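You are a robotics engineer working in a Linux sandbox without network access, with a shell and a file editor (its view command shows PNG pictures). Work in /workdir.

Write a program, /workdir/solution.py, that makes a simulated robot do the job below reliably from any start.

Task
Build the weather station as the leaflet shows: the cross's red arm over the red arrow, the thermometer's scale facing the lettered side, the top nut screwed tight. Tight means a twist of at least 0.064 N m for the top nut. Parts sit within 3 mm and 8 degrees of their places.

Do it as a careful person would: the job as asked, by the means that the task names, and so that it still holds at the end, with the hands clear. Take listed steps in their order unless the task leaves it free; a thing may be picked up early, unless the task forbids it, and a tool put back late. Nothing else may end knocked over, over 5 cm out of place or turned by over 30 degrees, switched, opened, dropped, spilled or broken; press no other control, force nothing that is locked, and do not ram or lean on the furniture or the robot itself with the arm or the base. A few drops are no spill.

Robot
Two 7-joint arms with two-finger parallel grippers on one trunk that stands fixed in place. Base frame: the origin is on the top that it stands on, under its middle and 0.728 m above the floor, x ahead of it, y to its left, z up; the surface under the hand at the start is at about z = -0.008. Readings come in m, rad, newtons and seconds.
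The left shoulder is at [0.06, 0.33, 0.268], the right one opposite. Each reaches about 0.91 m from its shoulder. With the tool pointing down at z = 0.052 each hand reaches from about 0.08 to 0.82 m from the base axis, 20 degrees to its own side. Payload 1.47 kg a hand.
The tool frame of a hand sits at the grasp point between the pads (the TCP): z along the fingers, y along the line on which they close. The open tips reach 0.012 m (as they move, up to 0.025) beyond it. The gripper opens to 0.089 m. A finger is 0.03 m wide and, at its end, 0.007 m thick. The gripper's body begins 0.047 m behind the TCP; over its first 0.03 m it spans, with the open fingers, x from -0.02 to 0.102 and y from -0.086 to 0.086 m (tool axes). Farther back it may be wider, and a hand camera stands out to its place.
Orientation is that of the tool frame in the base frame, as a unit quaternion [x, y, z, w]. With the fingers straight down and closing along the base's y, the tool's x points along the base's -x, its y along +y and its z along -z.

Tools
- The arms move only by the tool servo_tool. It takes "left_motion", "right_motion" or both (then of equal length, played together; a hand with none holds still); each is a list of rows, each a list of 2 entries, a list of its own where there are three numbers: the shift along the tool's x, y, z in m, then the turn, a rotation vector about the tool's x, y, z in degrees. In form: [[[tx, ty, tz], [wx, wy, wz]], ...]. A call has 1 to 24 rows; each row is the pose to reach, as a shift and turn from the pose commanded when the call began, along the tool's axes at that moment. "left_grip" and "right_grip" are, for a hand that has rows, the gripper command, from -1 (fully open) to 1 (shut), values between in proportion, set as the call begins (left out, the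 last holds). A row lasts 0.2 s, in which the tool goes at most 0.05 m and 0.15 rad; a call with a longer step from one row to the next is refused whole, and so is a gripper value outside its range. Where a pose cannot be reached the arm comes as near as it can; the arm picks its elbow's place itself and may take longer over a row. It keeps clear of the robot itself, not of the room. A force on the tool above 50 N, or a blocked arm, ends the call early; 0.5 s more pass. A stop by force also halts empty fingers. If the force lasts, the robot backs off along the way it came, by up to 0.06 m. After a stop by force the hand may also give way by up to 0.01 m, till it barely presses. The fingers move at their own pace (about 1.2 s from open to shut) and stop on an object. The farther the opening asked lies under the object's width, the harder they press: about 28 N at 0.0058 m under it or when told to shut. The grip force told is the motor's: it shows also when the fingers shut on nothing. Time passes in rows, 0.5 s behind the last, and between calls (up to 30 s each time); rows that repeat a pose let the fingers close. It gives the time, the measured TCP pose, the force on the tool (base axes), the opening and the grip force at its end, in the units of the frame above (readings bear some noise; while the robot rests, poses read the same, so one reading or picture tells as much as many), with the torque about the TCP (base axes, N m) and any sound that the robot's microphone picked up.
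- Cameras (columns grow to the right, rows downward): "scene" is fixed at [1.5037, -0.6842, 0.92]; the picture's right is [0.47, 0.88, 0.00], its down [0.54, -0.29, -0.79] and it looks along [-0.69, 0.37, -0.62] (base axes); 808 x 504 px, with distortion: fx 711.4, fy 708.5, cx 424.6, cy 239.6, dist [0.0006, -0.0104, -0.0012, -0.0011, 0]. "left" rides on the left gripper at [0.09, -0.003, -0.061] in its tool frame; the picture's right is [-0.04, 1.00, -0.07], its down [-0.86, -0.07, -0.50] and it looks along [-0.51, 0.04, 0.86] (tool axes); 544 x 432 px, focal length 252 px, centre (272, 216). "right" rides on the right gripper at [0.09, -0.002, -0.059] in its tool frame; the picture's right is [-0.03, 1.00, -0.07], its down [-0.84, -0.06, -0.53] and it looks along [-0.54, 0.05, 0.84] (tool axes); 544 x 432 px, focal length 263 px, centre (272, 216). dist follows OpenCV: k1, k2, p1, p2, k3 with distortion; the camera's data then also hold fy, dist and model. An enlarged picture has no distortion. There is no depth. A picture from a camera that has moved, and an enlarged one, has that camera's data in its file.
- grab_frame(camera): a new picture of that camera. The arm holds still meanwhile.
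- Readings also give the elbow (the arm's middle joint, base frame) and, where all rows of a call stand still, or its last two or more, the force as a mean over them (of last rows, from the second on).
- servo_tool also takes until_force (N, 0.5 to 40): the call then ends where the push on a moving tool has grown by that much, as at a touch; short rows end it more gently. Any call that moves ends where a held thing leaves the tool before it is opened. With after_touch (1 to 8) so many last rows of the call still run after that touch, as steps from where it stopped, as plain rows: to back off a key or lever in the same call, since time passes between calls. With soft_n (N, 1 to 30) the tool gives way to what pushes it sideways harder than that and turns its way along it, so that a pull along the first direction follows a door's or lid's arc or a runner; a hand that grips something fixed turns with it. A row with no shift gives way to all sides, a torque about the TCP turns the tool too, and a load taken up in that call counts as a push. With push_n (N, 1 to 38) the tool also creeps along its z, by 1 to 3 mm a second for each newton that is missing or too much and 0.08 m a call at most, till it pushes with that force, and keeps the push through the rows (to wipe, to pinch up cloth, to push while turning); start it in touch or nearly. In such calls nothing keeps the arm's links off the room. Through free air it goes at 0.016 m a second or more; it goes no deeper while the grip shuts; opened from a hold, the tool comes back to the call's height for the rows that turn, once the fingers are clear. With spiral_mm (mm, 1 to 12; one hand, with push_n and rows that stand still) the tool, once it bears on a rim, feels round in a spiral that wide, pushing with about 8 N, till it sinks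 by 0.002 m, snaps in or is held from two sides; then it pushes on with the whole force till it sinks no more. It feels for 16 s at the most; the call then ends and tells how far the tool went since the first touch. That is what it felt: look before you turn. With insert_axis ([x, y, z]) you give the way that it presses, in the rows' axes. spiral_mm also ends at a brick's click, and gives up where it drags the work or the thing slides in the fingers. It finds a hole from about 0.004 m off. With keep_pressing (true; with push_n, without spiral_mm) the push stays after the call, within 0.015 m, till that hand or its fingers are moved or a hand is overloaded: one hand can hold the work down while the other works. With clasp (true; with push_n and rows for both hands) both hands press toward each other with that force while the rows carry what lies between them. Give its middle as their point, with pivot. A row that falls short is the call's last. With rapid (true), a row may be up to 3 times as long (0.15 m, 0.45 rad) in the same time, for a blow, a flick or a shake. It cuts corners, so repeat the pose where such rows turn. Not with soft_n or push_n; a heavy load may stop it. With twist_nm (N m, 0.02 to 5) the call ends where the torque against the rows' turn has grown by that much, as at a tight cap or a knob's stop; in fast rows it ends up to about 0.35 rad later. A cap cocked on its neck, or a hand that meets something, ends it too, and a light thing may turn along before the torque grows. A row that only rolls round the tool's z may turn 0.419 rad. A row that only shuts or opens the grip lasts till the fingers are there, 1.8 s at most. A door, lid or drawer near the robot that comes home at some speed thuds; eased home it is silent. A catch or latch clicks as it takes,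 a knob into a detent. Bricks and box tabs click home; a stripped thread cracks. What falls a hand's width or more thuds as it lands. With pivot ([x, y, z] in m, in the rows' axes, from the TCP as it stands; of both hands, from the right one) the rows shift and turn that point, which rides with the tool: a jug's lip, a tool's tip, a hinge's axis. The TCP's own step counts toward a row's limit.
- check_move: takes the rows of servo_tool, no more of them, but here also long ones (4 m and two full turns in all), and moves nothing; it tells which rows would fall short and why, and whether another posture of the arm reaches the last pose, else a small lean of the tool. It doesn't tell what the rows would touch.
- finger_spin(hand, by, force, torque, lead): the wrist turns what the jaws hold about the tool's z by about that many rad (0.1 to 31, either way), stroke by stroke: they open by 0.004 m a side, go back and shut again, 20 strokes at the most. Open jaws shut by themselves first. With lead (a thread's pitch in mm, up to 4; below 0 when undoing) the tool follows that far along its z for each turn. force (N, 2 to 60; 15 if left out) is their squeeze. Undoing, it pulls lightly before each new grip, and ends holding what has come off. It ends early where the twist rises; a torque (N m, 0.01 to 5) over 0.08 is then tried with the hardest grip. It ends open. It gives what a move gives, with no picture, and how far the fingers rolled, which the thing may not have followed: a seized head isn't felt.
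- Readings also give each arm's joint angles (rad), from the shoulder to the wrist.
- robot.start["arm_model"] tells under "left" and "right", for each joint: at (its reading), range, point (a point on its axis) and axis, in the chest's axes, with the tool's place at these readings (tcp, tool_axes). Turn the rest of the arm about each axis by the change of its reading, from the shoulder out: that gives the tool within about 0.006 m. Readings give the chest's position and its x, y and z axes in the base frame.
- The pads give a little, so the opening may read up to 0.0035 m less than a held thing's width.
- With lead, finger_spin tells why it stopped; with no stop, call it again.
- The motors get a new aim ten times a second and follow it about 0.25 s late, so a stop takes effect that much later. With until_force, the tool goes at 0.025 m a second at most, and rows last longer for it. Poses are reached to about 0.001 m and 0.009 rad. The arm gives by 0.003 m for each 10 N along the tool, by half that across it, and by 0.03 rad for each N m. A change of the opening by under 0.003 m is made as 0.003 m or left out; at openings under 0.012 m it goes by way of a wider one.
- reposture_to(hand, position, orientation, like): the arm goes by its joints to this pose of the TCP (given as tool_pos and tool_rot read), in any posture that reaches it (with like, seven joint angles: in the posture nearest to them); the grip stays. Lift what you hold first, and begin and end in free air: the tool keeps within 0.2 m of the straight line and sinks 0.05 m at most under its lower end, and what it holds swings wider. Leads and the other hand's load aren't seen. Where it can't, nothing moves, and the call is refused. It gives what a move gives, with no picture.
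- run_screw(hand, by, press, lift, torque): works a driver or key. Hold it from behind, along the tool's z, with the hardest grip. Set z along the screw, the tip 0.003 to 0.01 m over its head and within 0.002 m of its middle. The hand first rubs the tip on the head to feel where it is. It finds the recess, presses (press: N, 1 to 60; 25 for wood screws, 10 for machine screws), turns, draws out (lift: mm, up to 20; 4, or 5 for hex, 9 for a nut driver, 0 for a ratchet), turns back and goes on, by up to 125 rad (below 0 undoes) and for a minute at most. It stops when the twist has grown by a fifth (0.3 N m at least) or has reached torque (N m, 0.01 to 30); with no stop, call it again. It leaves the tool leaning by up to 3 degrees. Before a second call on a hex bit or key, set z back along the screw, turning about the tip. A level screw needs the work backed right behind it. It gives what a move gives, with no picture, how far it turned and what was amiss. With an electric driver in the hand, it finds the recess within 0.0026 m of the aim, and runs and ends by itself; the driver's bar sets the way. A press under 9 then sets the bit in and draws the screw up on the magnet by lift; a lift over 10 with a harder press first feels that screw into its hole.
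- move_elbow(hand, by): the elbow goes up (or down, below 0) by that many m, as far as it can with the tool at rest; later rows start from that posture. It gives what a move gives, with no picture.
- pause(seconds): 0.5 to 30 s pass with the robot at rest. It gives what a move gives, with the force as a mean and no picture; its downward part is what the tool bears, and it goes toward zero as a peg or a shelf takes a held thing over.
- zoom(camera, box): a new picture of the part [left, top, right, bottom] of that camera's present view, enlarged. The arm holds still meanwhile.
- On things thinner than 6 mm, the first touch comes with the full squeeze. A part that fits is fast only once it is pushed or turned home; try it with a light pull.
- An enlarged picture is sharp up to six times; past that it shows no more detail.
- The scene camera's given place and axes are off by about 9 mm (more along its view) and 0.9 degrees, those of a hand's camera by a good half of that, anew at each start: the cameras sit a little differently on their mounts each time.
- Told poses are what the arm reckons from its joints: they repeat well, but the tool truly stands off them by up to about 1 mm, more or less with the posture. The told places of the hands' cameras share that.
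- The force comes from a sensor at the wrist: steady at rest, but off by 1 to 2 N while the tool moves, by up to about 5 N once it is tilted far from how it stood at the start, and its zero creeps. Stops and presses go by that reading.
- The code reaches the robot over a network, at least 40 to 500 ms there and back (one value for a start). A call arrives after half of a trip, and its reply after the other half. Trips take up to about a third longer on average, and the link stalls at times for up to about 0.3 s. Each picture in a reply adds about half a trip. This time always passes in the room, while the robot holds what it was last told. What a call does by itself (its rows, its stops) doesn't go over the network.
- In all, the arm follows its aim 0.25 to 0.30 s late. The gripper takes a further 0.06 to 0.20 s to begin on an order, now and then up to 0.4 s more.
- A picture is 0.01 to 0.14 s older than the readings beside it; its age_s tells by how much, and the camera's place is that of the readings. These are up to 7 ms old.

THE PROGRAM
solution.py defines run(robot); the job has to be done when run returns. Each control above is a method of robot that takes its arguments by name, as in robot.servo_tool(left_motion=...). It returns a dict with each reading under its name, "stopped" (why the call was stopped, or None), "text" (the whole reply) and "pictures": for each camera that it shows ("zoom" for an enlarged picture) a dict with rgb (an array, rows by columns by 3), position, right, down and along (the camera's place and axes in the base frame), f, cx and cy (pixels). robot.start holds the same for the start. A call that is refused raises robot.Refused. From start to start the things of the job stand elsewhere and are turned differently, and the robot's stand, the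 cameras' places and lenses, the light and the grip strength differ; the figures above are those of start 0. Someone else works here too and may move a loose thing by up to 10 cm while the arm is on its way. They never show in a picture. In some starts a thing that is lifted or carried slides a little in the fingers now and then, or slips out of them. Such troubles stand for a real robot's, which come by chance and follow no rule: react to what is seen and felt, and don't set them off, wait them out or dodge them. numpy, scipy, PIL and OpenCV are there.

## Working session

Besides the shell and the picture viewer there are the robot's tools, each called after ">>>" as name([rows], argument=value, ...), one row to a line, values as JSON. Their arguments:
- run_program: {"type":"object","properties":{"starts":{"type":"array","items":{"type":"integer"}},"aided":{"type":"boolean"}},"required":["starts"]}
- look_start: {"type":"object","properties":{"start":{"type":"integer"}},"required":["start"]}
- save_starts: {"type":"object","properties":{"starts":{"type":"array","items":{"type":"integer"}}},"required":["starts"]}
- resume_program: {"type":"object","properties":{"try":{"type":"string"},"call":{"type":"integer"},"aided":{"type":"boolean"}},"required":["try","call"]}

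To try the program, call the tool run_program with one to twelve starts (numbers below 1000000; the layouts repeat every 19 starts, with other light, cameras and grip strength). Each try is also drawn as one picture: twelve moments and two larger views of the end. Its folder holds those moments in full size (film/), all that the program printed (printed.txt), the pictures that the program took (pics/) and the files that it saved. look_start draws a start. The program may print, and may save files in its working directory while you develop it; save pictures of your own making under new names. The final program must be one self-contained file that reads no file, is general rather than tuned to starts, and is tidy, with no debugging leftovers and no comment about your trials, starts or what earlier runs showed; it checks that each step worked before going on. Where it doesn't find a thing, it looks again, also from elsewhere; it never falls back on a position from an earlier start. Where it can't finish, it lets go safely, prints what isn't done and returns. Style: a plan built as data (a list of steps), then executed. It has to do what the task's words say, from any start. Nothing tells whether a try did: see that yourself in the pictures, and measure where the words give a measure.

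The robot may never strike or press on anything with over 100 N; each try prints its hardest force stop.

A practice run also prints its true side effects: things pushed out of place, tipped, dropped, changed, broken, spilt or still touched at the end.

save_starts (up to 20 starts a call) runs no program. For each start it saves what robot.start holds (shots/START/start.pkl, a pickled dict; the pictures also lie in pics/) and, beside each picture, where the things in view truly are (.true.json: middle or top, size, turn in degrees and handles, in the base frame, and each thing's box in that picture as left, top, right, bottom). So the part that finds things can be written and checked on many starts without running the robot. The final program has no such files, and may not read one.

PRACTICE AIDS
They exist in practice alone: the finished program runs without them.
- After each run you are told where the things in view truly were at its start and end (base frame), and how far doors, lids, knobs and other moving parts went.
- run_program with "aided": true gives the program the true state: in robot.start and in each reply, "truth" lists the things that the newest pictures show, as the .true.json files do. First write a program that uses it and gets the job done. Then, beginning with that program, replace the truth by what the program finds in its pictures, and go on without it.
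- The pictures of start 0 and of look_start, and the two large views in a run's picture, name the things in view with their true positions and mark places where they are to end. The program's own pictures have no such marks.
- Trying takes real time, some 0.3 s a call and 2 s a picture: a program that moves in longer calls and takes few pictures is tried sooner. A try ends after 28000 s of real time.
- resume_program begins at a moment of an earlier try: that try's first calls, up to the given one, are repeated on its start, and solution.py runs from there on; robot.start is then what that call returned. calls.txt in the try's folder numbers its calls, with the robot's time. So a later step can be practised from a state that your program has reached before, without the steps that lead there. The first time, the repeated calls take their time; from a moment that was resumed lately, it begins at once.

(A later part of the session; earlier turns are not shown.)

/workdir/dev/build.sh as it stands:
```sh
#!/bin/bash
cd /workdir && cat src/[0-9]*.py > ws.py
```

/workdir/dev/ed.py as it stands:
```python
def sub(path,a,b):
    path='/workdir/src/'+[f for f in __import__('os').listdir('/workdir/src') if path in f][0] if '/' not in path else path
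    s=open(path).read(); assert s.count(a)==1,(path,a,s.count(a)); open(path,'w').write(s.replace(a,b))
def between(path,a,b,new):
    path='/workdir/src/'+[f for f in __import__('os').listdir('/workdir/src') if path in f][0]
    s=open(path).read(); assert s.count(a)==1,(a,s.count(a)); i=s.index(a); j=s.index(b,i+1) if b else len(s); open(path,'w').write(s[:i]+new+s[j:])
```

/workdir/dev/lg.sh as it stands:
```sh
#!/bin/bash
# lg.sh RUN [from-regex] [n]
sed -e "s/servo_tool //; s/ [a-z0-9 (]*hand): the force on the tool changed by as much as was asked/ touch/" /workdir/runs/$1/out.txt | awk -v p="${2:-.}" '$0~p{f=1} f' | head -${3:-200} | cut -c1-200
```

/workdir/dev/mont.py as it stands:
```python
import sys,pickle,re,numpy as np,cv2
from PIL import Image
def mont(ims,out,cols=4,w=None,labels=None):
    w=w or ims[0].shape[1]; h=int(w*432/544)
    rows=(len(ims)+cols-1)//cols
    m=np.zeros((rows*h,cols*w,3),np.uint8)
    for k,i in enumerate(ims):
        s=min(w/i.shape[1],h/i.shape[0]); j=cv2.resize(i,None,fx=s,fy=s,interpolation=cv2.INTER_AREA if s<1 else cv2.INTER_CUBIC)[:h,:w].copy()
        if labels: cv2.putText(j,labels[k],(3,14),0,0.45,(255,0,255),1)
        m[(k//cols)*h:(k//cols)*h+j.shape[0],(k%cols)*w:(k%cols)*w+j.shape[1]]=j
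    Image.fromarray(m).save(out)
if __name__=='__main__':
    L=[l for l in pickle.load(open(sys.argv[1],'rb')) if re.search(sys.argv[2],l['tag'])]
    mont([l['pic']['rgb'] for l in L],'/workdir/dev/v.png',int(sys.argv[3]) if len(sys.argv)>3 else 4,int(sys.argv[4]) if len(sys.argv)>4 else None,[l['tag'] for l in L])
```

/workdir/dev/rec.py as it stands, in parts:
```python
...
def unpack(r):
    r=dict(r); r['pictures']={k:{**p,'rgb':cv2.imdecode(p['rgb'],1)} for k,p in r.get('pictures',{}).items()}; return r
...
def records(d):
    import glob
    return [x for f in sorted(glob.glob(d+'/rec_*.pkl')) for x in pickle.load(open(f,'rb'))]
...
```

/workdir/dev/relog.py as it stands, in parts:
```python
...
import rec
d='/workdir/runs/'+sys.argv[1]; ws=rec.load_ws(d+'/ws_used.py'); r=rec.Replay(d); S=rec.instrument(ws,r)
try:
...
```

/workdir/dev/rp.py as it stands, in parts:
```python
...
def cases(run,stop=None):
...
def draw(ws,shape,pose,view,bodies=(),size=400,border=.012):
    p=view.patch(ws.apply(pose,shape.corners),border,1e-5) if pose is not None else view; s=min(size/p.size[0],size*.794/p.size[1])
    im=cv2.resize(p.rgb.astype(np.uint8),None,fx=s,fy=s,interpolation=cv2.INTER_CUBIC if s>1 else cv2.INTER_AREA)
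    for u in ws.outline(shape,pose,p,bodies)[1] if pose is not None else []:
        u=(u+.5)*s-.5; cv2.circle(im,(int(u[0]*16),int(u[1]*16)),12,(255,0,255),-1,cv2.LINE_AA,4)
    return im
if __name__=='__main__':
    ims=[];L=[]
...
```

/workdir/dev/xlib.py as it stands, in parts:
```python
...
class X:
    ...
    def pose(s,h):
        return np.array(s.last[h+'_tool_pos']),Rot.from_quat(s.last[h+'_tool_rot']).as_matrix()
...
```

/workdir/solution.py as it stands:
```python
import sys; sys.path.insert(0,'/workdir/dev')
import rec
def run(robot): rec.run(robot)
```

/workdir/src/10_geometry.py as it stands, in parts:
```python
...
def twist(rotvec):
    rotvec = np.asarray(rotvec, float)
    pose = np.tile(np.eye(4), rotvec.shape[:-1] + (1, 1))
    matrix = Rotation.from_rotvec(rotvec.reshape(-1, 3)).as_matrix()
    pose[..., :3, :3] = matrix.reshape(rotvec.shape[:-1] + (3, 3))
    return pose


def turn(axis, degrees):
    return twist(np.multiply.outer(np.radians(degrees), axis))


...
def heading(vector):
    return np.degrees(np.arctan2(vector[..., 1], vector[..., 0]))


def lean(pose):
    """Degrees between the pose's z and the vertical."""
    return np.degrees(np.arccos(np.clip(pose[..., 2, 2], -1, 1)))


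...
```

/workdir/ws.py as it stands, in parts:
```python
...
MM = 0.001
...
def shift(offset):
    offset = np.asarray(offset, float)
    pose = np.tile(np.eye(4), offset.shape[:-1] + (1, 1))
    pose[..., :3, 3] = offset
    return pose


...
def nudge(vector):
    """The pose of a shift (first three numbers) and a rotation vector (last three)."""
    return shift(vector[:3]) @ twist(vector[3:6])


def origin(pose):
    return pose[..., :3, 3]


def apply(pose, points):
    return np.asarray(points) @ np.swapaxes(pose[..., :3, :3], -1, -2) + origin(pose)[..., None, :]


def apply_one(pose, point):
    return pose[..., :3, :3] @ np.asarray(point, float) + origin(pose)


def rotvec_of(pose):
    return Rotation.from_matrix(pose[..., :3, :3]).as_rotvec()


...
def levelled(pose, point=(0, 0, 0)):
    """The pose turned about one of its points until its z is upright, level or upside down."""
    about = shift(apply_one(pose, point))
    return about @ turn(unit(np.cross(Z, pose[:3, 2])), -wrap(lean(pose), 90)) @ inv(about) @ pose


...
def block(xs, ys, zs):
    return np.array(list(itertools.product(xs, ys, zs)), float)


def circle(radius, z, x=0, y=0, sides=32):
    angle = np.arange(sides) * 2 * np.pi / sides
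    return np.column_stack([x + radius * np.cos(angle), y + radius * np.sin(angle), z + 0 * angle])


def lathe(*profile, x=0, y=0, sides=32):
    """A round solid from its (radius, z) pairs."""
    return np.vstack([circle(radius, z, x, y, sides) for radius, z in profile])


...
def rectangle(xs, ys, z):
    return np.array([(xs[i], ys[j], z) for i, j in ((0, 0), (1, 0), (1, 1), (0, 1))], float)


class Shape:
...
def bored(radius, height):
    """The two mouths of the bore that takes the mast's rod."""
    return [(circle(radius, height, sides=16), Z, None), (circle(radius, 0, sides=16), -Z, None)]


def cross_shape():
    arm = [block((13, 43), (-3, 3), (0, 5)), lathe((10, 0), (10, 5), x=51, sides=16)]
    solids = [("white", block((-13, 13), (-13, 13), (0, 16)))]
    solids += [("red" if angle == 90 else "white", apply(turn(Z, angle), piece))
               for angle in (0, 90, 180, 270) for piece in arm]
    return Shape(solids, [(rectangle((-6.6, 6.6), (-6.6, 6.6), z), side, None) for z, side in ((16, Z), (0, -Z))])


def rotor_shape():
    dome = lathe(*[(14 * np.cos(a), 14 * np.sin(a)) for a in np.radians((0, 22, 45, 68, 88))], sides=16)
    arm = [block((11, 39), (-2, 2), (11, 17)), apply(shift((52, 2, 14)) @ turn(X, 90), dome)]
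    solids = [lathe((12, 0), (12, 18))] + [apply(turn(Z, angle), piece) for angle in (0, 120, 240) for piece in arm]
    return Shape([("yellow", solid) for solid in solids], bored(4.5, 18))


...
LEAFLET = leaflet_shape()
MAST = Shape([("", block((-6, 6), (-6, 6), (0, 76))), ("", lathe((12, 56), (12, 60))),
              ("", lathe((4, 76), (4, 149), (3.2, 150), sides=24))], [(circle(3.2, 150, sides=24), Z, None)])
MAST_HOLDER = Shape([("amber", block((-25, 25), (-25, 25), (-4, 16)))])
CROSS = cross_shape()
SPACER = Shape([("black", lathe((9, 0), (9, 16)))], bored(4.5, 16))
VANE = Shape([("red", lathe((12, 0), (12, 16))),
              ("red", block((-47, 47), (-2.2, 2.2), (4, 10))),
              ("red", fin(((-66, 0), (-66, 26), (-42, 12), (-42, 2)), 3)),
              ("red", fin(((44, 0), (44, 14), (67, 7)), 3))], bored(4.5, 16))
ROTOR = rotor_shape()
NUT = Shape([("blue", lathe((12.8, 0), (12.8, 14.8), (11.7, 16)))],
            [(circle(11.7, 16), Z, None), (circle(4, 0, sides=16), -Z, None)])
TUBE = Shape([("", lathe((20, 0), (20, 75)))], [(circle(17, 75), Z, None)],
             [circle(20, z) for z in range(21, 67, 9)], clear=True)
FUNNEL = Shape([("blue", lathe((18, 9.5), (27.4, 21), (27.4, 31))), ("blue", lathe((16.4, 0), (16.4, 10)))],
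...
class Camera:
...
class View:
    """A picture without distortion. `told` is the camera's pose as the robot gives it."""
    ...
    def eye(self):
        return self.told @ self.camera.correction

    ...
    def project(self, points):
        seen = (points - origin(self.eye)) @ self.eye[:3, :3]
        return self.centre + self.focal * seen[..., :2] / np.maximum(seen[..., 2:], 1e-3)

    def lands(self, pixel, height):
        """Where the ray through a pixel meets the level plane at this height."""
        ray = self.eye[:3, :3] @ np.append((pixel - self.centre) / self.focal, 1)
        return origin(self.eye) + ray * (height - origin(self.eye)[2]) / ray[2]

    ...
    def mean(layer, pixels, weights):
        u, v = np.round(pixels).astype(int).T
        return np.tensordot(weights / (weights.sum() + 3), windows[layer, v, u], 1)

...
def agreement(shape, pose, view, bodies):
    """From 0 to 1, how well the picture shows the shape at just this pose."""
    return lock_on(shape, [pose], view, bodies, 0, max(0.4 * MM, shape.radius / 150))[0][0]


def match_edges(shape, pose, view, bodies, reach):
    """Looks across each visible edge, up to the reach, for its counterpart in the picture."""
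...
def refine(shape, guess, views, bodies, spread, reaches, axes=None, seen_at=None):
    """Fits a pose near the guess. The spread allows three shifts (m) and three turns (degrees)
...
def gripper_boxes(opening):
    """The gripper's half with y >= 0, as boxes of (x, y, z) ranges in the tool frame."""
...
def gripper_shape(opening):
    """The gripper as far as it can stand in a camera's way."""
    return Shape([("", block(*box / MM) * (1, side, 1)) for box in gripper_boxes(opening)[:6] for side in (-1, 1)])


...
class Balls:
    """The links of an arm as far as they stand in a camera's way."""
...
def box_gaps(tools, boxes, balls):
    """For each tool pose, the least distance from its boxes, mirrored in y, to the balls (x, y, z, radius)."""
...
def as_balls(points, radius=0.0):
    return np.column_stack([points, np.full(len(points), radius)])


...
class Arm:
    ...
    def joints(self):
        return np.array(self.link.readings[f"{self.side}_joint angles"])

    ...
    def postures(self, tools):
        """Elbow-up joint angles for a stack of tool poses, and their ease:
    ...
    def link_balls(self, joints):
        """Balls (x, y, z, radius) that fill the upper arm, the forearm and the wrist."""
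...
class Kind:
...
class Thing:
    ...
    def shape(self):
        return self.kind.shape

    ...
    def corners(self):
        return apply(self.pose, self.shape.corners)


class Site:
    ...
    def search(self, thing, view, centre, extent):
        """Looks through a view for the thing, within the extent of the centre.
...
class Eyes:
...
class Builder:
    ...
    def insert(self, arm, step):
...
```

View /workdir/dev/v.png

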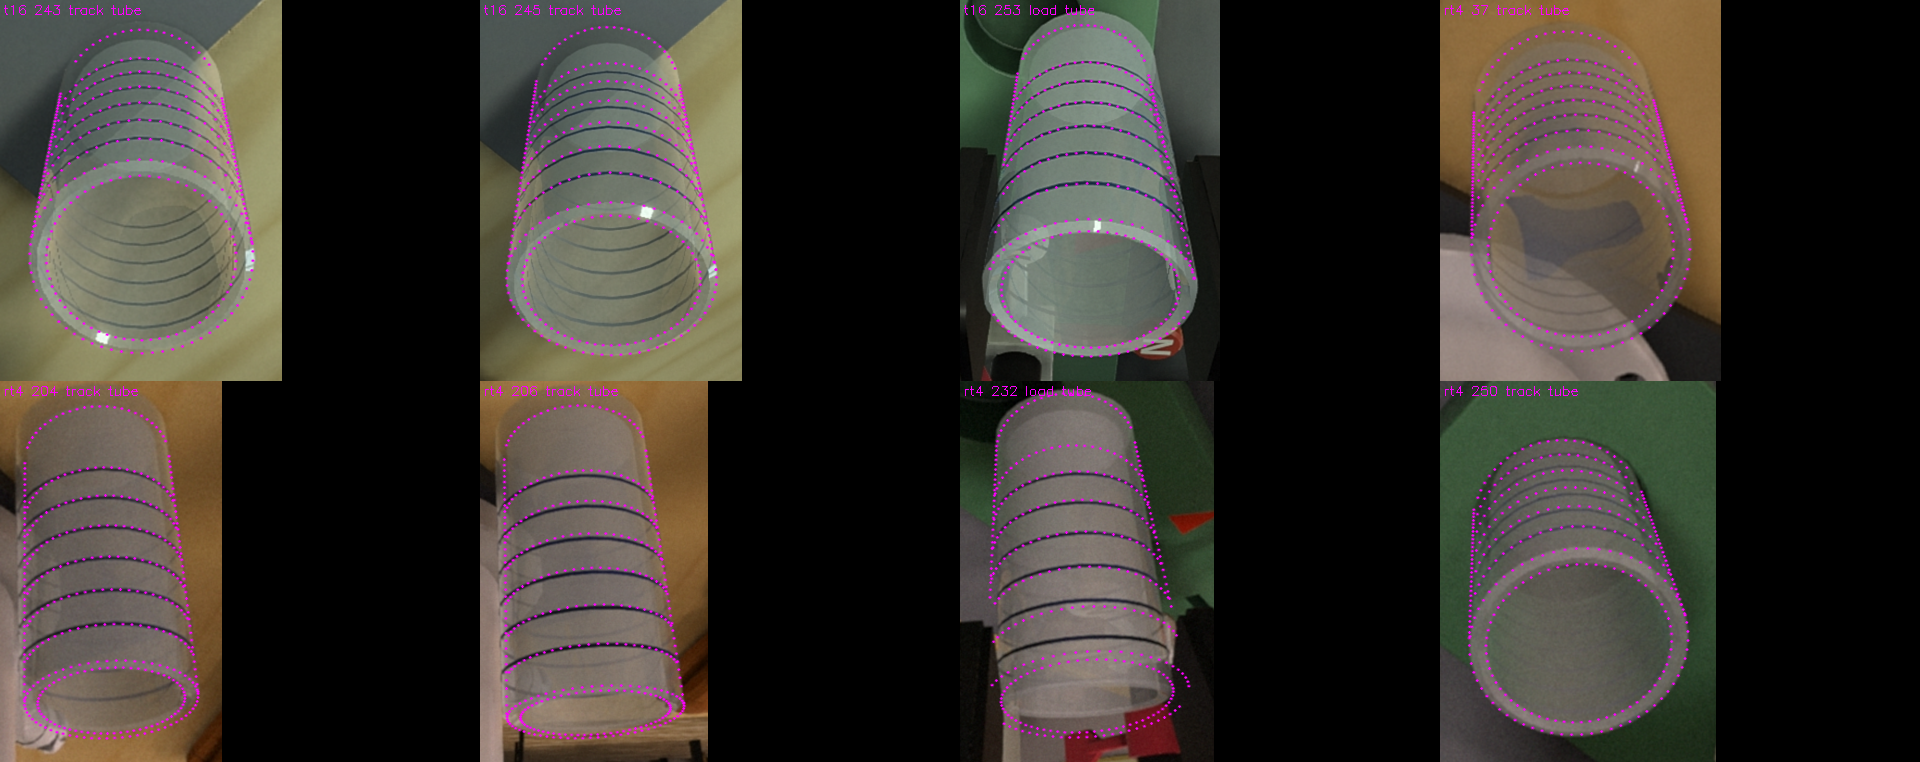

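```bash
cd /workdir && cat > dev/cs.py <<'E'
"""case store: python cs.py RUN... extracts tracker cases into runs/RUN/cases_*.pkl ; load(runs, regex) gives them for the current ws.py"""
import sys,re,glob,pickle,os; sys.path.insert(0,'/workdir/dev'); sys.path.insert(0,'/workdir')
import numpy as np,cv2
def extract(run):
    import rp
    ws,C,b=rp.cases(run); out=[]; memo={}
    for c in C:
        vs=[]
        for v in c['views']:
            if id(v.rgb) not in memo: memo[id(v.rgb)]=cv2.imencode('.png',v.rgb,[cv2.IMWRITE_PNG_COMPRESSION,1])[1]
            vs.append(dict(png=memo[id(v.rgb)],cam=(v.camera.name,v.camera.correction,v.camera.grey),told=v.told,focal=v.focal,centre=v.centre,
               limbs=[(s.balls if hasattr(s,'balls') else round(2*abs(s.corners[0,1]),3),p) for s,p in v.limbs]))
        out.append({**{k:v for k,v in c.items() if k not in('shape','bodies')},'views':vs})
    for f in glob.glob(f'/workdir/runs/{run}/cases_*.pkl'): os.remove(f)
    for i in range(0,len(out),60): pickle.dump(out[i:i+60],open(f'/workdir/runs/{run}/cases_{i:03d}.pkl','wb'))
def load(runs,regex):
    import ws
    K={**ws.FIXTURES,**ws.PARTS}; SH={n:k.shape for n,k in K.items()}; SH.update({n+' holder':k.holder for n,k in K.items() if k.holder})
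    for f in sorted(g for r in runs.split(',') for g in glob.glob(f'/workdir/runs/{r}/cases_*.pkl')):
        for c in pickle.load(open(f,'rb')):
            if re.search(regex,c['tag']):
                c['views']=[ws.View(cv2.imdecode(v['png'],1),ws.Camera(v['cam'][0],None,*v['cam'][1:]),v['told'],v['focal'],v['centre'],[(ws.gripper_shape(s) if np.ndim(s)==0 else ws.Balls(s),p) for s,p in v['limbs']]) for v in c['views']]
                c['shape']=SH[c['name']]; c['bodies']=[(SH[n],p) for n,p in c['poses'].items() if p is not None and n not in('board',c['name'])] if c['kind']!='load' else []
                c['label']=c['run'].replace('_start','s')+' '+c['tag']
                yield c
def site_of(c):
    import ws
    s=ws.Site([])
    for n,p in c['poses'].items():
        if n not in s.things: s.things[n]=ws.Thing(n,ws.Kind(s.things[n[:-7]].kind.holder),fitted=True)
        s.things[n].pose=p
    e=ws.Eyes.__new__(ws.Eyes); e.site=s
    return s,e
if __name__=='__main__':
    for r in sys.argv[1:]:
        for d in sorted(glob.glob('/workdir/runs/'+r)): extract(os.path.basename(d))
E
python3 dev/cs.py '012_*' && cat > dev/dim.py <<'E'
from cs import *
import ws; from ws import *
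def adjust(make,theta,cases,sig,tilt=.3,iters=4,reach=(2e-3,1.2e-3,.8e-3,.6e-3),zsig=.0005):
    """bundle adjustment of shape numbers; finite differences by nearest edge"""
    theta=np.array(theta,float); t0=theta.copy(); n=len(theta)
    poses=[c['pose'] for c in cases]
    for it in range(iters):
        sh=make(theta); A=np.diag(1/np.array(sig,float)**2); b=A@(theta-t0); tot=[]
        alts=[]
        for e in np.eye(n):
            s2=make(theta+.02*e); j=(cdist(sh.edge,s2.edge)+.01*(1-abs(sh.along@s2.along.T))).argmin(1); alts.append((s2.edge[j]-sh.edge)/.02)
        for k,c in enumerate(cases):
            load=c['kind']=='load'; v=c['views'][0 if load else -1]
            sp=np.array([.005,.005,.005 if load else zsig,*np.radians([3 if load else tilt]*2+[3])]); prior=c.get('prior',c['pose'])
            P=poses[k]=refine(sh,prior,[v],c['bodies'],[*sp[:3],*np.degrees(sp[3:])],reach[min(it,2):],None,poses[k])
            m=match_edges(sh,P,v,c['bodies'],reach[min(it,3)])
            if not m: continue
            patch,pts,pix,nor,w=m; idx=cdist(pts,sh.edge).argmin(1)
            f=lambda Q,p:((patch.project(apply(Q,p))-pix)*nor).sum(1)*1e3
            r=f(P,pts); ab=shift(apply_one(P,sh.middle))
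            Jp=np.column_stack([(f(ab@nudge(e*sp*1e-3)@inv(ab)@P,pts)-r)/1e-3 for e in np.eye(6)])
            Jt=np.column_stack([(f(P,pts+.02*a[idx])-r)/.02 for a in alts])
            D=inv(ab)@P@inv(prior)@ab; x0=np.append(origin(D),rotvec_of(D))/sp
            W=w/(1+(r/.2)**2)/.12**2*min(1,25/len(r)); tot.append(np.mean(abs(r)<.15))
            H=Jp.T*W@Jp+np.eye(6); G=Jt.T*W@Jp
            A+=Jt.T*W@Jt-G@np.linalg.solve(H,G.T); b+=Jt.T*W@r-G@np.linalg.solve(H,Jp.T*W@r+x0)
        theta=theta-np.linalg.solve(A,b); print(it,theta.round(2),round(np.mean(tot),3))
    print('  sd',np.sqrt(np.diag(inv(A))).round(2),len(cases)); return theta,poses
def show(sh,cases,poses,cols=4,w=400,border=.005):
    import rp; from mont import mont
    mont([rp.draw(ws,sh,P,c['views'][0 if c['kind']=='load' else -1],c['bodies'],w,border) for c,P in zip(cases,poses)],'/workdir/dev/v.png',cols,w,[c['label'] for c in cases])
E
cd dev && python3 - <<'E'
from dim import *
C=[c for c in load('012_*','(track|load) tube') if c['label'] in ('012s16 26 track tube','012s16 243 track tube','012s16 245 track tube','012s16 253 load tube','012s4 37 track tube','012s4 204 track tube','012s4 206 track tube','012s4 222 track tube','012s4 224 track tube') or 's3 ' in c['label']]
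print([c['label'] for c in C])
for c in C:
    if c['kind']=='track': c['pose']=c['prior']=levelled(c['pose'],(0,0,.07))
mk=lambda t:Shape([("", lathe((t[0], 0), (t[0], 75)))], [(circle(t[1], 75), Z, None)],[circle(t[0], t[2]-i*t[3]) for i in range(6)], clear=True)
th,P=adjust(mk,[20,17,66,8],C,[1,1,2,1],iters=5)
show(mk(th),C[:6],P[:6],6,330)
E
```

```text
['012s16 26 track tube', '012s16 243 track tube', '012s16 245 track tube', '012s16 253 load tube', '012s3 27 track tube', '012s3 39 track tube', '012s4 37 track tube', '012s4 204 track tube', '012s4 206 track tube', '012s4 222 track tube', '012s4 224 track tube']
0 [20.05 17.01 66.09  8.  ] 0.599
1 [20.08 17.   66.16  8.01] 0.67
2 [20.1  17.   66.21  8.02] 0.711
3 [20.11 17.   66.24  8.03] 0.725
4 [20.11 17.   66.25  8.03] 0.722
  sd [0.02 0.03 0.05 0.01] 11
```

View /workdir/dev/v.png

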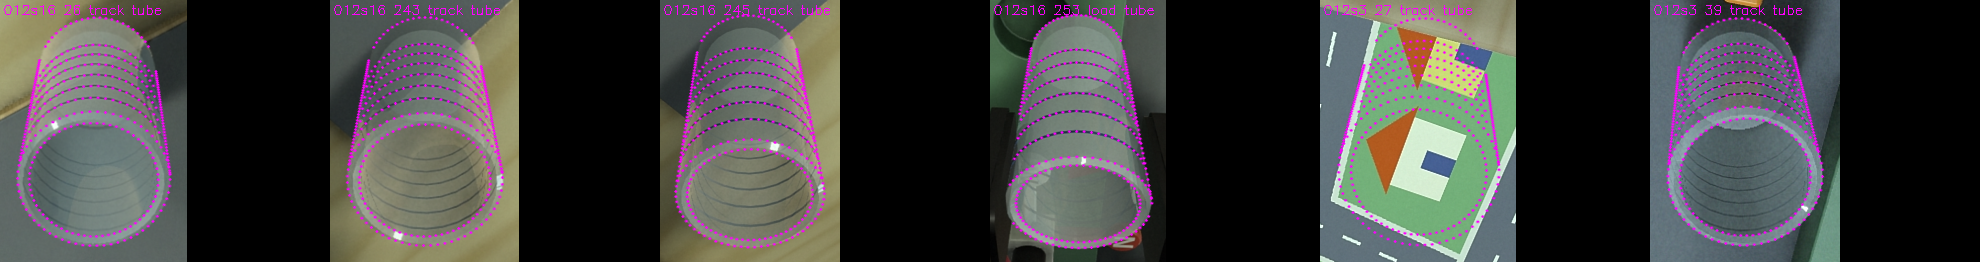

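```bash
cd /workdir && python3 - <<'E'
import sys; sys.path.insert(0,'dev')
from ed import *
sub('shapes','[circle(20, z) for z in range(21, 67, 9)]','[circle(20.1, z) for z in range(26, 67, 8)]')
E
bash dev/build.sh; cd dev && python3 - <<'E'
from dim import *
C=[c for c in load('012_*','(track|load|seated) mast') if c['label']!='012s4 62 load mast']
mk=lambda t:Shape([("", block((-t[0], t[0]), (-t[0], t[0]), (0, t[1]))), ("", lathe((t[2], t[3]), (t[2], t[4]))),
              ("", lathe((t[5], t[1]), (t[5], t[6]), (t[7], 150), sides=24))], [(circle(t[7], 150, sides=24), Z, None)])
th,P=adjust(mk,[6,76,12,56,60,4,149,3.2],C,[.3,2,.5,2,2,.3,1,.5],iters=4)
import rp
from mont import mont
ims=[]
for c,p in zip(C,P):
    v=c['views'][0 if c['kind']=='load' else -1]
    if c['kind']!='seated' and len(ims)<8:
      for lo,hi,r in((135,150,5),(50,80,12)):
        q=v.patch(apply(p,lathe((r,lo),(r,hi))*MM),.002,1e-5); q.limbs=[]; ims.append(rp.draw(ws,mk(th),p,q,[],380,1))
mont(ims,'v.png',4,380)
def go(rx,mk,t,s,skip=()):
    C=[c for c in load('012_*',rx) if agreement(c['shape'],c['pose'],c['views'][0 if c['kind']=='load' else -1],c['bodies'])>.62][:16]; print(rx); return adjust(mk,t,C,s,iters=3)
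go('(track|load) .*spacer',lambda t:Shape([("black", lathe((t[0], 0), (t[0], t[1])))], bored(t[2], t[1])),[9,16,4.5],[.3,.5,.3])
go('(track|load) nut',lambda t:Shape([("blue", lathe((t[0], 0), (t[0], t[1]), (t[2], 16)))],[(circle(t[2], 16), Z, None)]),[12.8,14.8,11.7],[.3,1,1])
E
```

```text
0 [  5.92  75.8   11.83  56.06  59.69   3.96 148.79   3.18] 0.445
1 [  5.88  75.69  11.77  56.12  59.34   3.95 148.38   3.16] 0.535
2 [  5.84  75.67  11.75  56.13  58.98   3.96 148.12   3.15] 0.582
3 [  5.82  75.69  11.76  56.21  58.71   3.96 148.08   3.15] 0.596
  sd [0.02 0.18 0.04 0.24 0.22 0.02 0.18 0.01] 13
(track|load) .*spacer
0 [ 8.99 16.11  4.45] 0.817
1 [ 9.   16.09  4.47] 0.9
2 [ 9.01 16.09  4.48] 0.934
  sd [0.02 0.06 0.02] 15
(track|load) nut
0 [12.82 14.67 11.73] 0.6
1 [12.84 14.57 11.72] 0.696
2 [12.86 14.52 11.71] 0.721
  sd [0.04 0.1  0.03] 6
```

View /workdir/dev/v.png

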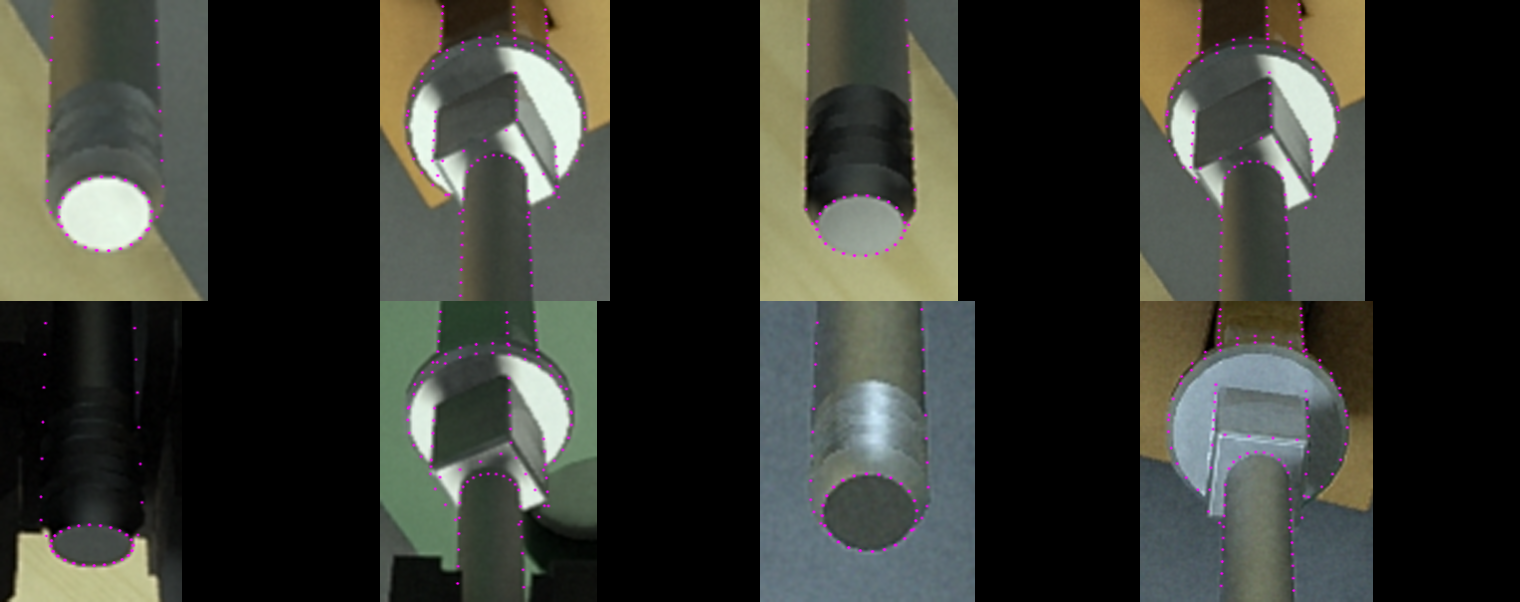

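```bash
cd /workdir/dev && python3 - <<'E'
from dim import *
C=[c for c in load('012_*','(track|load|seated) mast') if c['label']!='012s4 62 load mast']
mk=lambda t:Shape([("", block((-t[0], t[0]), (-t[0], t[0]), (0, t[1]))), ("", lathe((t[8], t[3]), (t[2], t[4]))),
              ("", lathe((t[5], 76), (t[5], t[6]), (t[7], 150), sides=24))])
th,P=adjust(mk,[5.9,75.7,11.7,57.3,60,4,148,3.2,12],C,[.3,2,.5,2,2,.3,1,.5,.3],iters=6)
def go(rx,mk,t,s,skip=()):
    C=[c for c in load('012_*',rx) if agreement(c['shape'],c['pose'],c['views'][0 if c['kind']=='load' else -1],c['bodies'])>.62][:16]; print(rx); th,P=adjust(mk,t,C,s,iters=4); return mk(th),C,P
def cr(t):
    arm = [block((13, t[4]-t[3]+2), (-t[1], t[1]), (0, t[2])), lathe((t[3], 0), (t[3], t[6]), x=t[4], sides=16)]
    solids = [("white", block((-t[0], t[0]), (-t[0], t[0]), (0, 16)))]
    solids += [("red" if angle == 90 else "white", apply(turn(Z, angle), piece)) for angle in (0, 90, 180, 270) for piece in arm]
    return Shape(solids, [(rectangle((-t[5], t[5]), (-t[5], t[5]), z), side, None) for z, side in ((16, Z), (0, -Z))])
def ro(t):
    dome = lathe(*[(t[0] * np.cos(a), t[0] * np.sin(a)) for a in np.radians((0, 22, 45, 68, 88))], sides=16)
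    arm = [block((11, 39), (-t[1], t[1]), (t[2], t[3])), apply(shift((t[4], t[5], t[6])) @ turn(X, 90), dome)]
    solids = [lathe((t[7], 0), (t[7], t[8]))] + [apply(turn(Z, angle), piece) for angle in (0, 120, 240) for piece in arm]
    return Shape([("yellow", solid) for solid in solids], bored(4.5, t[8]))
va=lambda t:Shape([("red", lathe((t[0], 0), (t[0], t[1]))),("red", block((-47, 47), (-t[2], t[2]), (t[3], t[4]))),
              ("red", fin(((-66, 0), (-66, 26), (t[5], t[6]), (t[5], t[7])), t[8])),("red", fin(((t[9], 0), (t[9], 14), (t[10], 7)), t[11]))], bored(4.5, t[1]))
R=[go('(track|load) cross',cr,[13,3,5,10,51,6.6,5],[.3,.5,1,.5,1,.3,1]),go('(track|load) rotor',ro,[14,2,11,17,52,2,14,12,18],[.5,.5,1,1,1,1,1,.3,1]),go('(track|load|seated) vane',va,[12,16,2.2,4,10,-42,12,2,3,44,67,3],[.3,.5,.5,1,1,2,2,2,1,2,1,1])]
import rp; from mont import mont
mont([rp.draw(ws,sh,P[i],C[i]['views'][0 if C[i]['kind']=='load' else -1],[],600,.003) for sh,C,P in R for i in (1,)],'v.png',3,600)
E
```

```text
0 [  5.84  75.63  11.53  57.76  60.01   3.96 147.79   3.16  11.81] 0.435
1 [  5.79  75.53  11.36  58.04  60.09   3.96 147.8    3.15  11.79] 0.536
2 [  5.76  75.4   11.24  58.2   60.12   3.96 147.82   3.15  11.82] 0.604
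3 [  5.75  75.32  11.19  58.32  60.11   3.96 147.89   3.14  11.87] 0.648
4 [  5.74  75.26  11.18  58.38  60.12   3.96 147.92   3.14  11.89] 0.659
5 [  5.74  75.24  11.18  58.37  60.13   3.96 147.93   3.14  11.89] 0.661
  sd [0.02 0.12 0.03 0.15 0.11 0.02 0.2  0.02 0.04] 13
(track|load) cross
0 [13.02  3.03  5.07 10.09 51.2   6.51  4.67] 0.348
1 [13.02  3.03  5.04 10.15 51.3   6.44  4.45] 0.478
2 [13.03  3.03  5.01 10.17 51.34  6.4   4.34] 0.554
3 [13.04  3.03  4.97 10.18 51.36  6.38  4.28] 0.575
  sd [0.03 0.02 0.06 0.02 0.07 0.05 0.05] 10
(track|load) rotor
0 [14.04  1.97 10.86 16.25 52.38  2.04 13.82 12.05 17.34] 0.304
1 [14.07  1.96 10.46 15.67 52.68  2.08 13.55 12.09 16.83] 0.387
2 [14.09  1.97 10.18 15.34 52.89  2.1  13.34 12.12 16.52] 0.425
3 [14.1   1.96  9.95 15.09 53.07  2.13 13.19 12.15 16.28] 0.427
  sd [0.04 0.03 0.2  0.18 0.11 0.06 0.18 0.04 0.18] 6
(track|load|seated) vane
0 [ 12.06  15.97   2.25   4.76  10.07 -41.81  12.15   1.31   2.79  44.3
  67.17   3.02] 0.511
1 [ 12.08  15.98   2.29   5.07  10.02 -41.78  12.25   0.67   2.72  44.46
  67.2    3.03] 0.611
2 [ 12.08  15.99   2.31   5.36  10.01 -41.73  12.26   0.3    2.69  44.57
  67.19   3.03] 0.655
3 [ 12.08  16.     2.33   5.62  10.02 -41.68  12.24   0.14   2.69  44.67
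  67.18   3.03] 0.661
  sd [0.02 0.06 0.02 0.11 0.07 0.16 0.12 0.23 0.03 0.18 0.18 0.06] 16
```

View /workdir/dev/v.png

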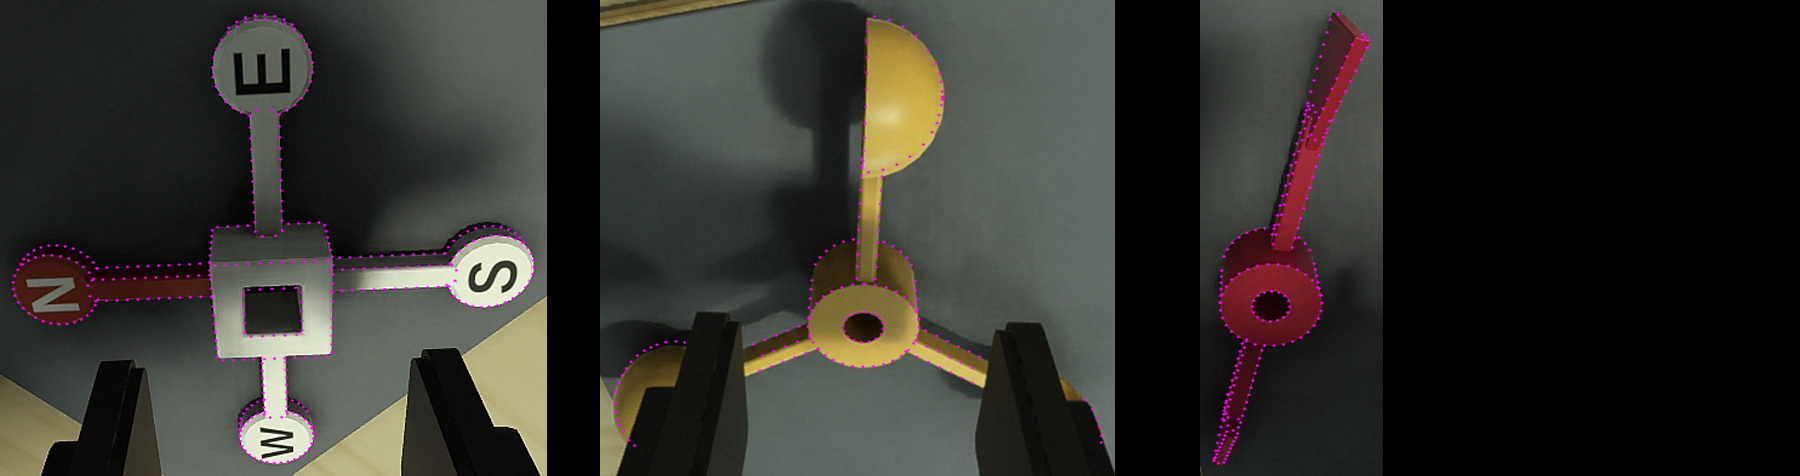

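```bash
cd /workdir && python3 - <<'E'
import sys; sys.path.insert(0,'dev')
from ed import *
between('shapes','MAST = Shape','MAST_HOLDER','''MAST = Shape([("", block((-5.8, 5.8), (-5.8, 5.8), (0, 75.4))), ("", lathe((11.9, 58.4), (11.9, 59.3), (11.2, 60))),
              ("", lathe((4, 76), (4, 148), (3.15, 150), sides=24))], [(circle(11.2, 60), Z, None)])
''')
sub('shapes','lathe((10, 0), (10, 5), x=51, sides=16)','lathe((10.1, 0), (10.1, 4.4), x=51.3, sides=16)')
sub('shapes','rectangle((-6.6, 6.6), (-6.6, 6.6), z)','rectangle((-6.5, 6.5), (-6.5, 6.5), z)')
sub('shapes','block((11, 39), (-2, 2), (11, 17)), apply(shift((52, 2, 14))','block((11, 39), (-2, 2), (10, 15)), apply(shift((52.5, 2, 13))')
sub('shapes','lathe((12, 0), (12, 18))]','lathe((12, 0), (12, 16))]')
sub('shapes','bored(4.5, 18)','bored(4.5, 16)')
sub('shapes','(-2.2, 2.2), (4, 10)','(-2.3, 2.3), (6, 10)')
sub('shapes','(-42, 12), (-42, 2)','(-42, 12), (-42, 0)')
sub('shapes','(12.8, 14.8)','(12.8, 14.5)')
E
bash dev/build.sh; cd dev; python3 - <<'E'
from dim import *
def ro(t):
    dome = lathe(*[(t[0] * np.cos(a), t[0] * np.sin(a)) for a in np.radians((0, 22, 45, 68, 88))], sides=16)
    arm = [block((11, 39), (-t[1], t[1]), (t[2], t[3])), apply(shift((t[4], t[5], t[6])) @ turn(X, 90), dome)]
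    solids = [lathe((t[7], 0), (t[7], t[8]))] + [apply(turn(Z, angle), piece) for angle in (0, 120, 240) for piece in arm]
    return Shape([("yellow", solid) for solid in solids], bored(4.5, t[8]))
C=list(load('012_*','(track|load|seated) rotor'))
for c in C:
    if c['kind']=='track': v=c['views'][-1]; m=apply_one(c['pose'],(0,0,.016)); c['pose']=shift(v.lands(v.project(m),m[2]+.001)-m)@c['pose']
adjust(ro,[14,2,10,15,52.5,2,13,12,16],C,[.5,.5,1,1,1,1,1,.3,1],iters=5)
E
python3 - <<'E'
import rec,rp,numpy as np
last=None
for i,(n,k,r) in enumerate(rec.records('/workdir/runs/012_start4')):
    if isinstance(r,str): continue
    for t in r.get('truth',[]):
        if t['name']=='leaflet' and t['centre']!=last: last=t['centre']; print(i,last,t['yaw'],t['tilt'],r.get('right_tool_pos'),r.get('right_joint angles'),r.get('right_elbow'))
ws,C,b=rp.cases('012_start3')
for n in('upper spacer','mast holder','lower spacer'): print(n,ws.origin(b.things[n].pose).round(4),ws.heading(b.things[n].pose[:3,0]),ws.lean(b.things[n].pose))
E
./lg.sh 012_start3 . 20
```

```text
0 [14.    1.95  9.71 14.74 52.81  2.02 13.18 12.1  15.83] 0.343
1 [14.01  1.93  9.57 14.66 53.01  2.03 13.36 12.14 15.78] 0.42
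2 [14.01  1.91  9.45 14.59 53.11  2.02 13.46 12.15 15.73] 0.47
3 [14.01  1.9   9.39 14.56 53.19  2.02 13.55 12.16 15.67] 0.477
4 [14.    1.89  9.41 14.58 53.23  2.02 13.64 12.16 15.66] 0.492
  sd [0.03 0.02 0.14 0.12 0.08 0.05 0.12 0.04 0.12] 8
0 [0.246, -0.281, 0.127] 134.0 0 [0.4279, -0.176, 0.2765] [1.157, -0.346, -0.665, 2.169, -0.222, 1.255, -2.552] [0.065, -0.3979, 0.558]
26 [0.256, -0.27, 0.127] 131.0 0 [0.3131, -0.4474, 0.4204] [-0.586, -0.613, 0.093, 2.028, 0.052, 1.723, -0.065] [-0.0419, -0.2559, 0.538]
upper spacer [0.4461 0.1462 0.0148] 66.13706124396651 89.98383841701903
mast holder [ 0.3688 -0.203   0.0098] 79.56822594510317 0.23975597425369433
lower spacer [ 0.4932 -0.0207  0.0921] -25.273482541261092 0.48895186725650114
[  15 t22 c1] search base scene ['0.77 (496.5 -34.4 28.3) l1']
[  15 t22 c1] calib scene (-1.7 0.1 1.5) (0.1 0.6 -1.0) [ 86. 102. 109.] (493.7 -24.9 33.6) 
[  15 t22 c1] search leaflet scene ['0.76 (192.1 -28.4 -4.3) l0', '0.60 (1009.0 75.7 -4.9) l0', '0.55 (962.7 -69.4 -4.9) l0']
[  15 t22 c1] search thermometer scene ['0.75 (439.0 184.1 9.6) l0']
[  15 t22 c2] search mast scene ['0.81 (369.2 -207.5 9.6) l0']
[  15 t22 c2] search funnel scene ['0.80 (619.5 179.4 5.5) l0']
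[  15 t22 c3] search rotor scene ['0.89 (674.6 350.3 5.6) l0']
[  15 t22 c3] search vane scene ['0.87 (547.5 -429.4 5.6) l0', '0.52 (499.5 -410.0 5.6) l0']
[  15 t22 c5] search cross scene ['0.68 (308.6 -376.8 5.6) l0', '0.68 (308.6 -376.8 5.6) l0']
[  15 t22 c5] search nut scene ['0.80 (572.1 411.6 -3.4) l0']
[  15 t22 c5] search lower spacer scene ['0.93 (336.7 247.6 -3.4) l0']
[  15 t22 c6] search upper spacer scene ['0.93 (336.7 247.6 -3.4) l0']
[  15 t22 c8] search cross scene ['0.68 (308.6 -376.8 5.6) l0', '0.68 (308.6 -376.8 5.6) l0']
[  23 t56 c8] calib right (2.7 4.7 -5.7) (-0.6 -0.1 0.1) [ 93. 110. 117.] (494.3 -21.8 35.0) ERR(0.3 0.2 0.0) yaw0 tilt0/0
[  25 t61 c8] track cross 0.76 (0.8 2.7 0.0) (0.0 -0.1 -0.1) ERR(0.2 -0.2 0.0) yaw-0 tilt0/0
[  25 t61 c10] search tube scene ['0.67 (430.5 -650.8 -2.0) l0', '0.66 (437.7 121.0 7.0) l0', '0.65 (382.8 -638.4 -2.0) l0']
[  27 t68 c10] track tube 0.30 (-0.9 6.5 0.0) (0.1 0.2 -0.0) ERR(-8.3 -765.3 -8.5) yaw-0 tilt0/0
[  37 t99 c10] calib left (-1.1 3.7 0.2) (-0.5 -0.4 0.3) [ 92. 108. 116.] (494.1 -20.9 33.8) ERR(0.1 1.1 -1.2) yaw-0 tilt0/0
[  39 t102 c10] track tube 0.82 (-0.5 -1.4 0.1) (-0.4 -0.2 0.0) ERR(0.4 0.4 -0.6) yaw-0 tilt0/0
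[  39 t102 c10] === step mast
```

```bash
cd /workdir/dev; ./lg.sh 012_start4 . 4;  python3 - <<'E'
import rec,rp,numpy as np
from scipy.spatial.distance import cdist
ws,C,b=rp.cases('012_start4',30)
R=rec.records('/workdir/runs/012_start4'); arm=b.arms[1]; L=b.things['leaflet']; cl=ws.apply(L.pose,L.shape.cloud)
print(L.middle,ws.heading(L.pose[:3,0]))
for i in range(1,28):
    n,k,r=R[i]
    if 'right_motion' in k:
        b.link.readings.update(R[i-1][2]); T0=arm.tool; P=np.array([T0@ws.shift(a)@ws.twist(np.radians(w)) for a,w in k['right_motion']])
        b.link.readings.update(r); q,e=arm.postures(P); B=arm.link_balls(q); g=(cdist(B.reshape(-1,4)[:,:3],cl).min(1).reshape(B.shape[:2])-B[...,3]).min(1)
        Ba=arm.link_balls(arm.joints[None])[0]
        print(i,r['time'],r['right_tool_pos'],'hand',ws.box_gaps(P,ws.gripper_boxes(arm.opening),ws.as_balls(cl)).min().round(3),'link',g.min().round(3),g[-1].round(3),'actual',(cdist(Ba[:,:3],cl).min(1)-Ba[:,3]).min().round(3),arm.joints,[t['centre'] for t in r.get('truth',[]) if t['name']=='leaflet'])
from mont import mont
ims=[rec.unpack(R[i][2])['pictures']['zoom']['rgb'] for i in (17,19,21,23,25)]
import glob,cv2
ims+=[cv2.imread(f)[...,::-1] for f in sorted(glob.glob('/workdir/runs/012_start4/film/*'))[:3]]
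mont(ims,'v.png',4,400)
E
```

```text
[  15 t21 c1] search base scene ['0.79 (448.3 -19.0 27.9) l0']
[  15 t21 c1] calib scene (0.4 2.3 -1.5) (0.8 -0.1 0.1) [78. 71. 70.] (435.0 -16.6 31.3) 
[  15 t21 c1] search leaflet scene ['0.72 (240.2 -272.5 -7.6) l0', '0.51 (413.4 55.9 29.9) l0']
[  15 t21 c2] search thermometer scene ['0.91 (227.4 35.2 7.3) l0']
[ 0.25897756 -0.26666837  0.12605391] 134.0721474755536
2 3.9 [0.4276, -0.1757, 0.3393] hand 0.04 link 0.087 0.087 actual 0.09 [ 1.155 -0.349 -0.628  1.997 -0.204  1.433 -2.557] [[0.246, -0.281, 0.127]]
5 16.9 [0.3973, -0.3414, 0.3815] hand 0.04 link 0.087 0.089 actual 0.098 [ 0.62  -0.534 -0.459  2.033 -0.227  1.59  -1.08 ] [[0.246, -0.281, 0.127]]
6 21.2 [0.3139, -0.4481, 0.4211] hand 0.04 link 0.081 0.081 actual 0.095 [ 0.094 -0.642 -0.311  2.009 -0.187  1.758  0.248] [[0.246, -0.281, 0.127]]
16 31.5 [0.4834, -0.0936, 0.2045] hand 0.04 link 0.07 0.07 actual 0.07 [0.325 0.11  0.042 1.997 0.37  1.117 1.237] [[0.246, -0.281, 0.127]]
18 35.7 [0.4548, -0.0014, 0.2266] hand 0.04 link 0.068 0.068 actual 0.068 [ 0.468  0.15   0.239  1.868 -0.037  1.127  0.195] [[0.246, -0.281, 0.127]]
20 40.1 [0.4966, -0.0286, 0.2175] hand 0.04 link 0.053 0.053 actual 0.054 [ 0.19   0.461  0.347  1.491  0.19   1.487 -1.658] [[0.246, -0.281, 0.127]]
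22 44.5 [0.3349, -0.02, 0.2002] hand 0.04 link 0.056 0.087 actual 0.089 [ 0.396 -0.323  0.586  2.492 -0.309  0.75  -2.438] [[0.246, -0.281, 0.127]]
24 49.9 [0.422, -0.2892, 0.1583] hand 0.04 link 0.075 0.075 actual 0.075 [-0.073  0.01   0.339  2.227 -0.267  1.272 -1.129] [[0.246, -0.281, 0.127]]
26 54.9 [0.3131, -0.4474, 0.4204] hand 0.04 link 0.077 0.081 actual 0.077 [-0.586 -0.613  0.093  2.028  0.052  1.723 -0.065] [[0.256, -0.27, 0.127]]
```

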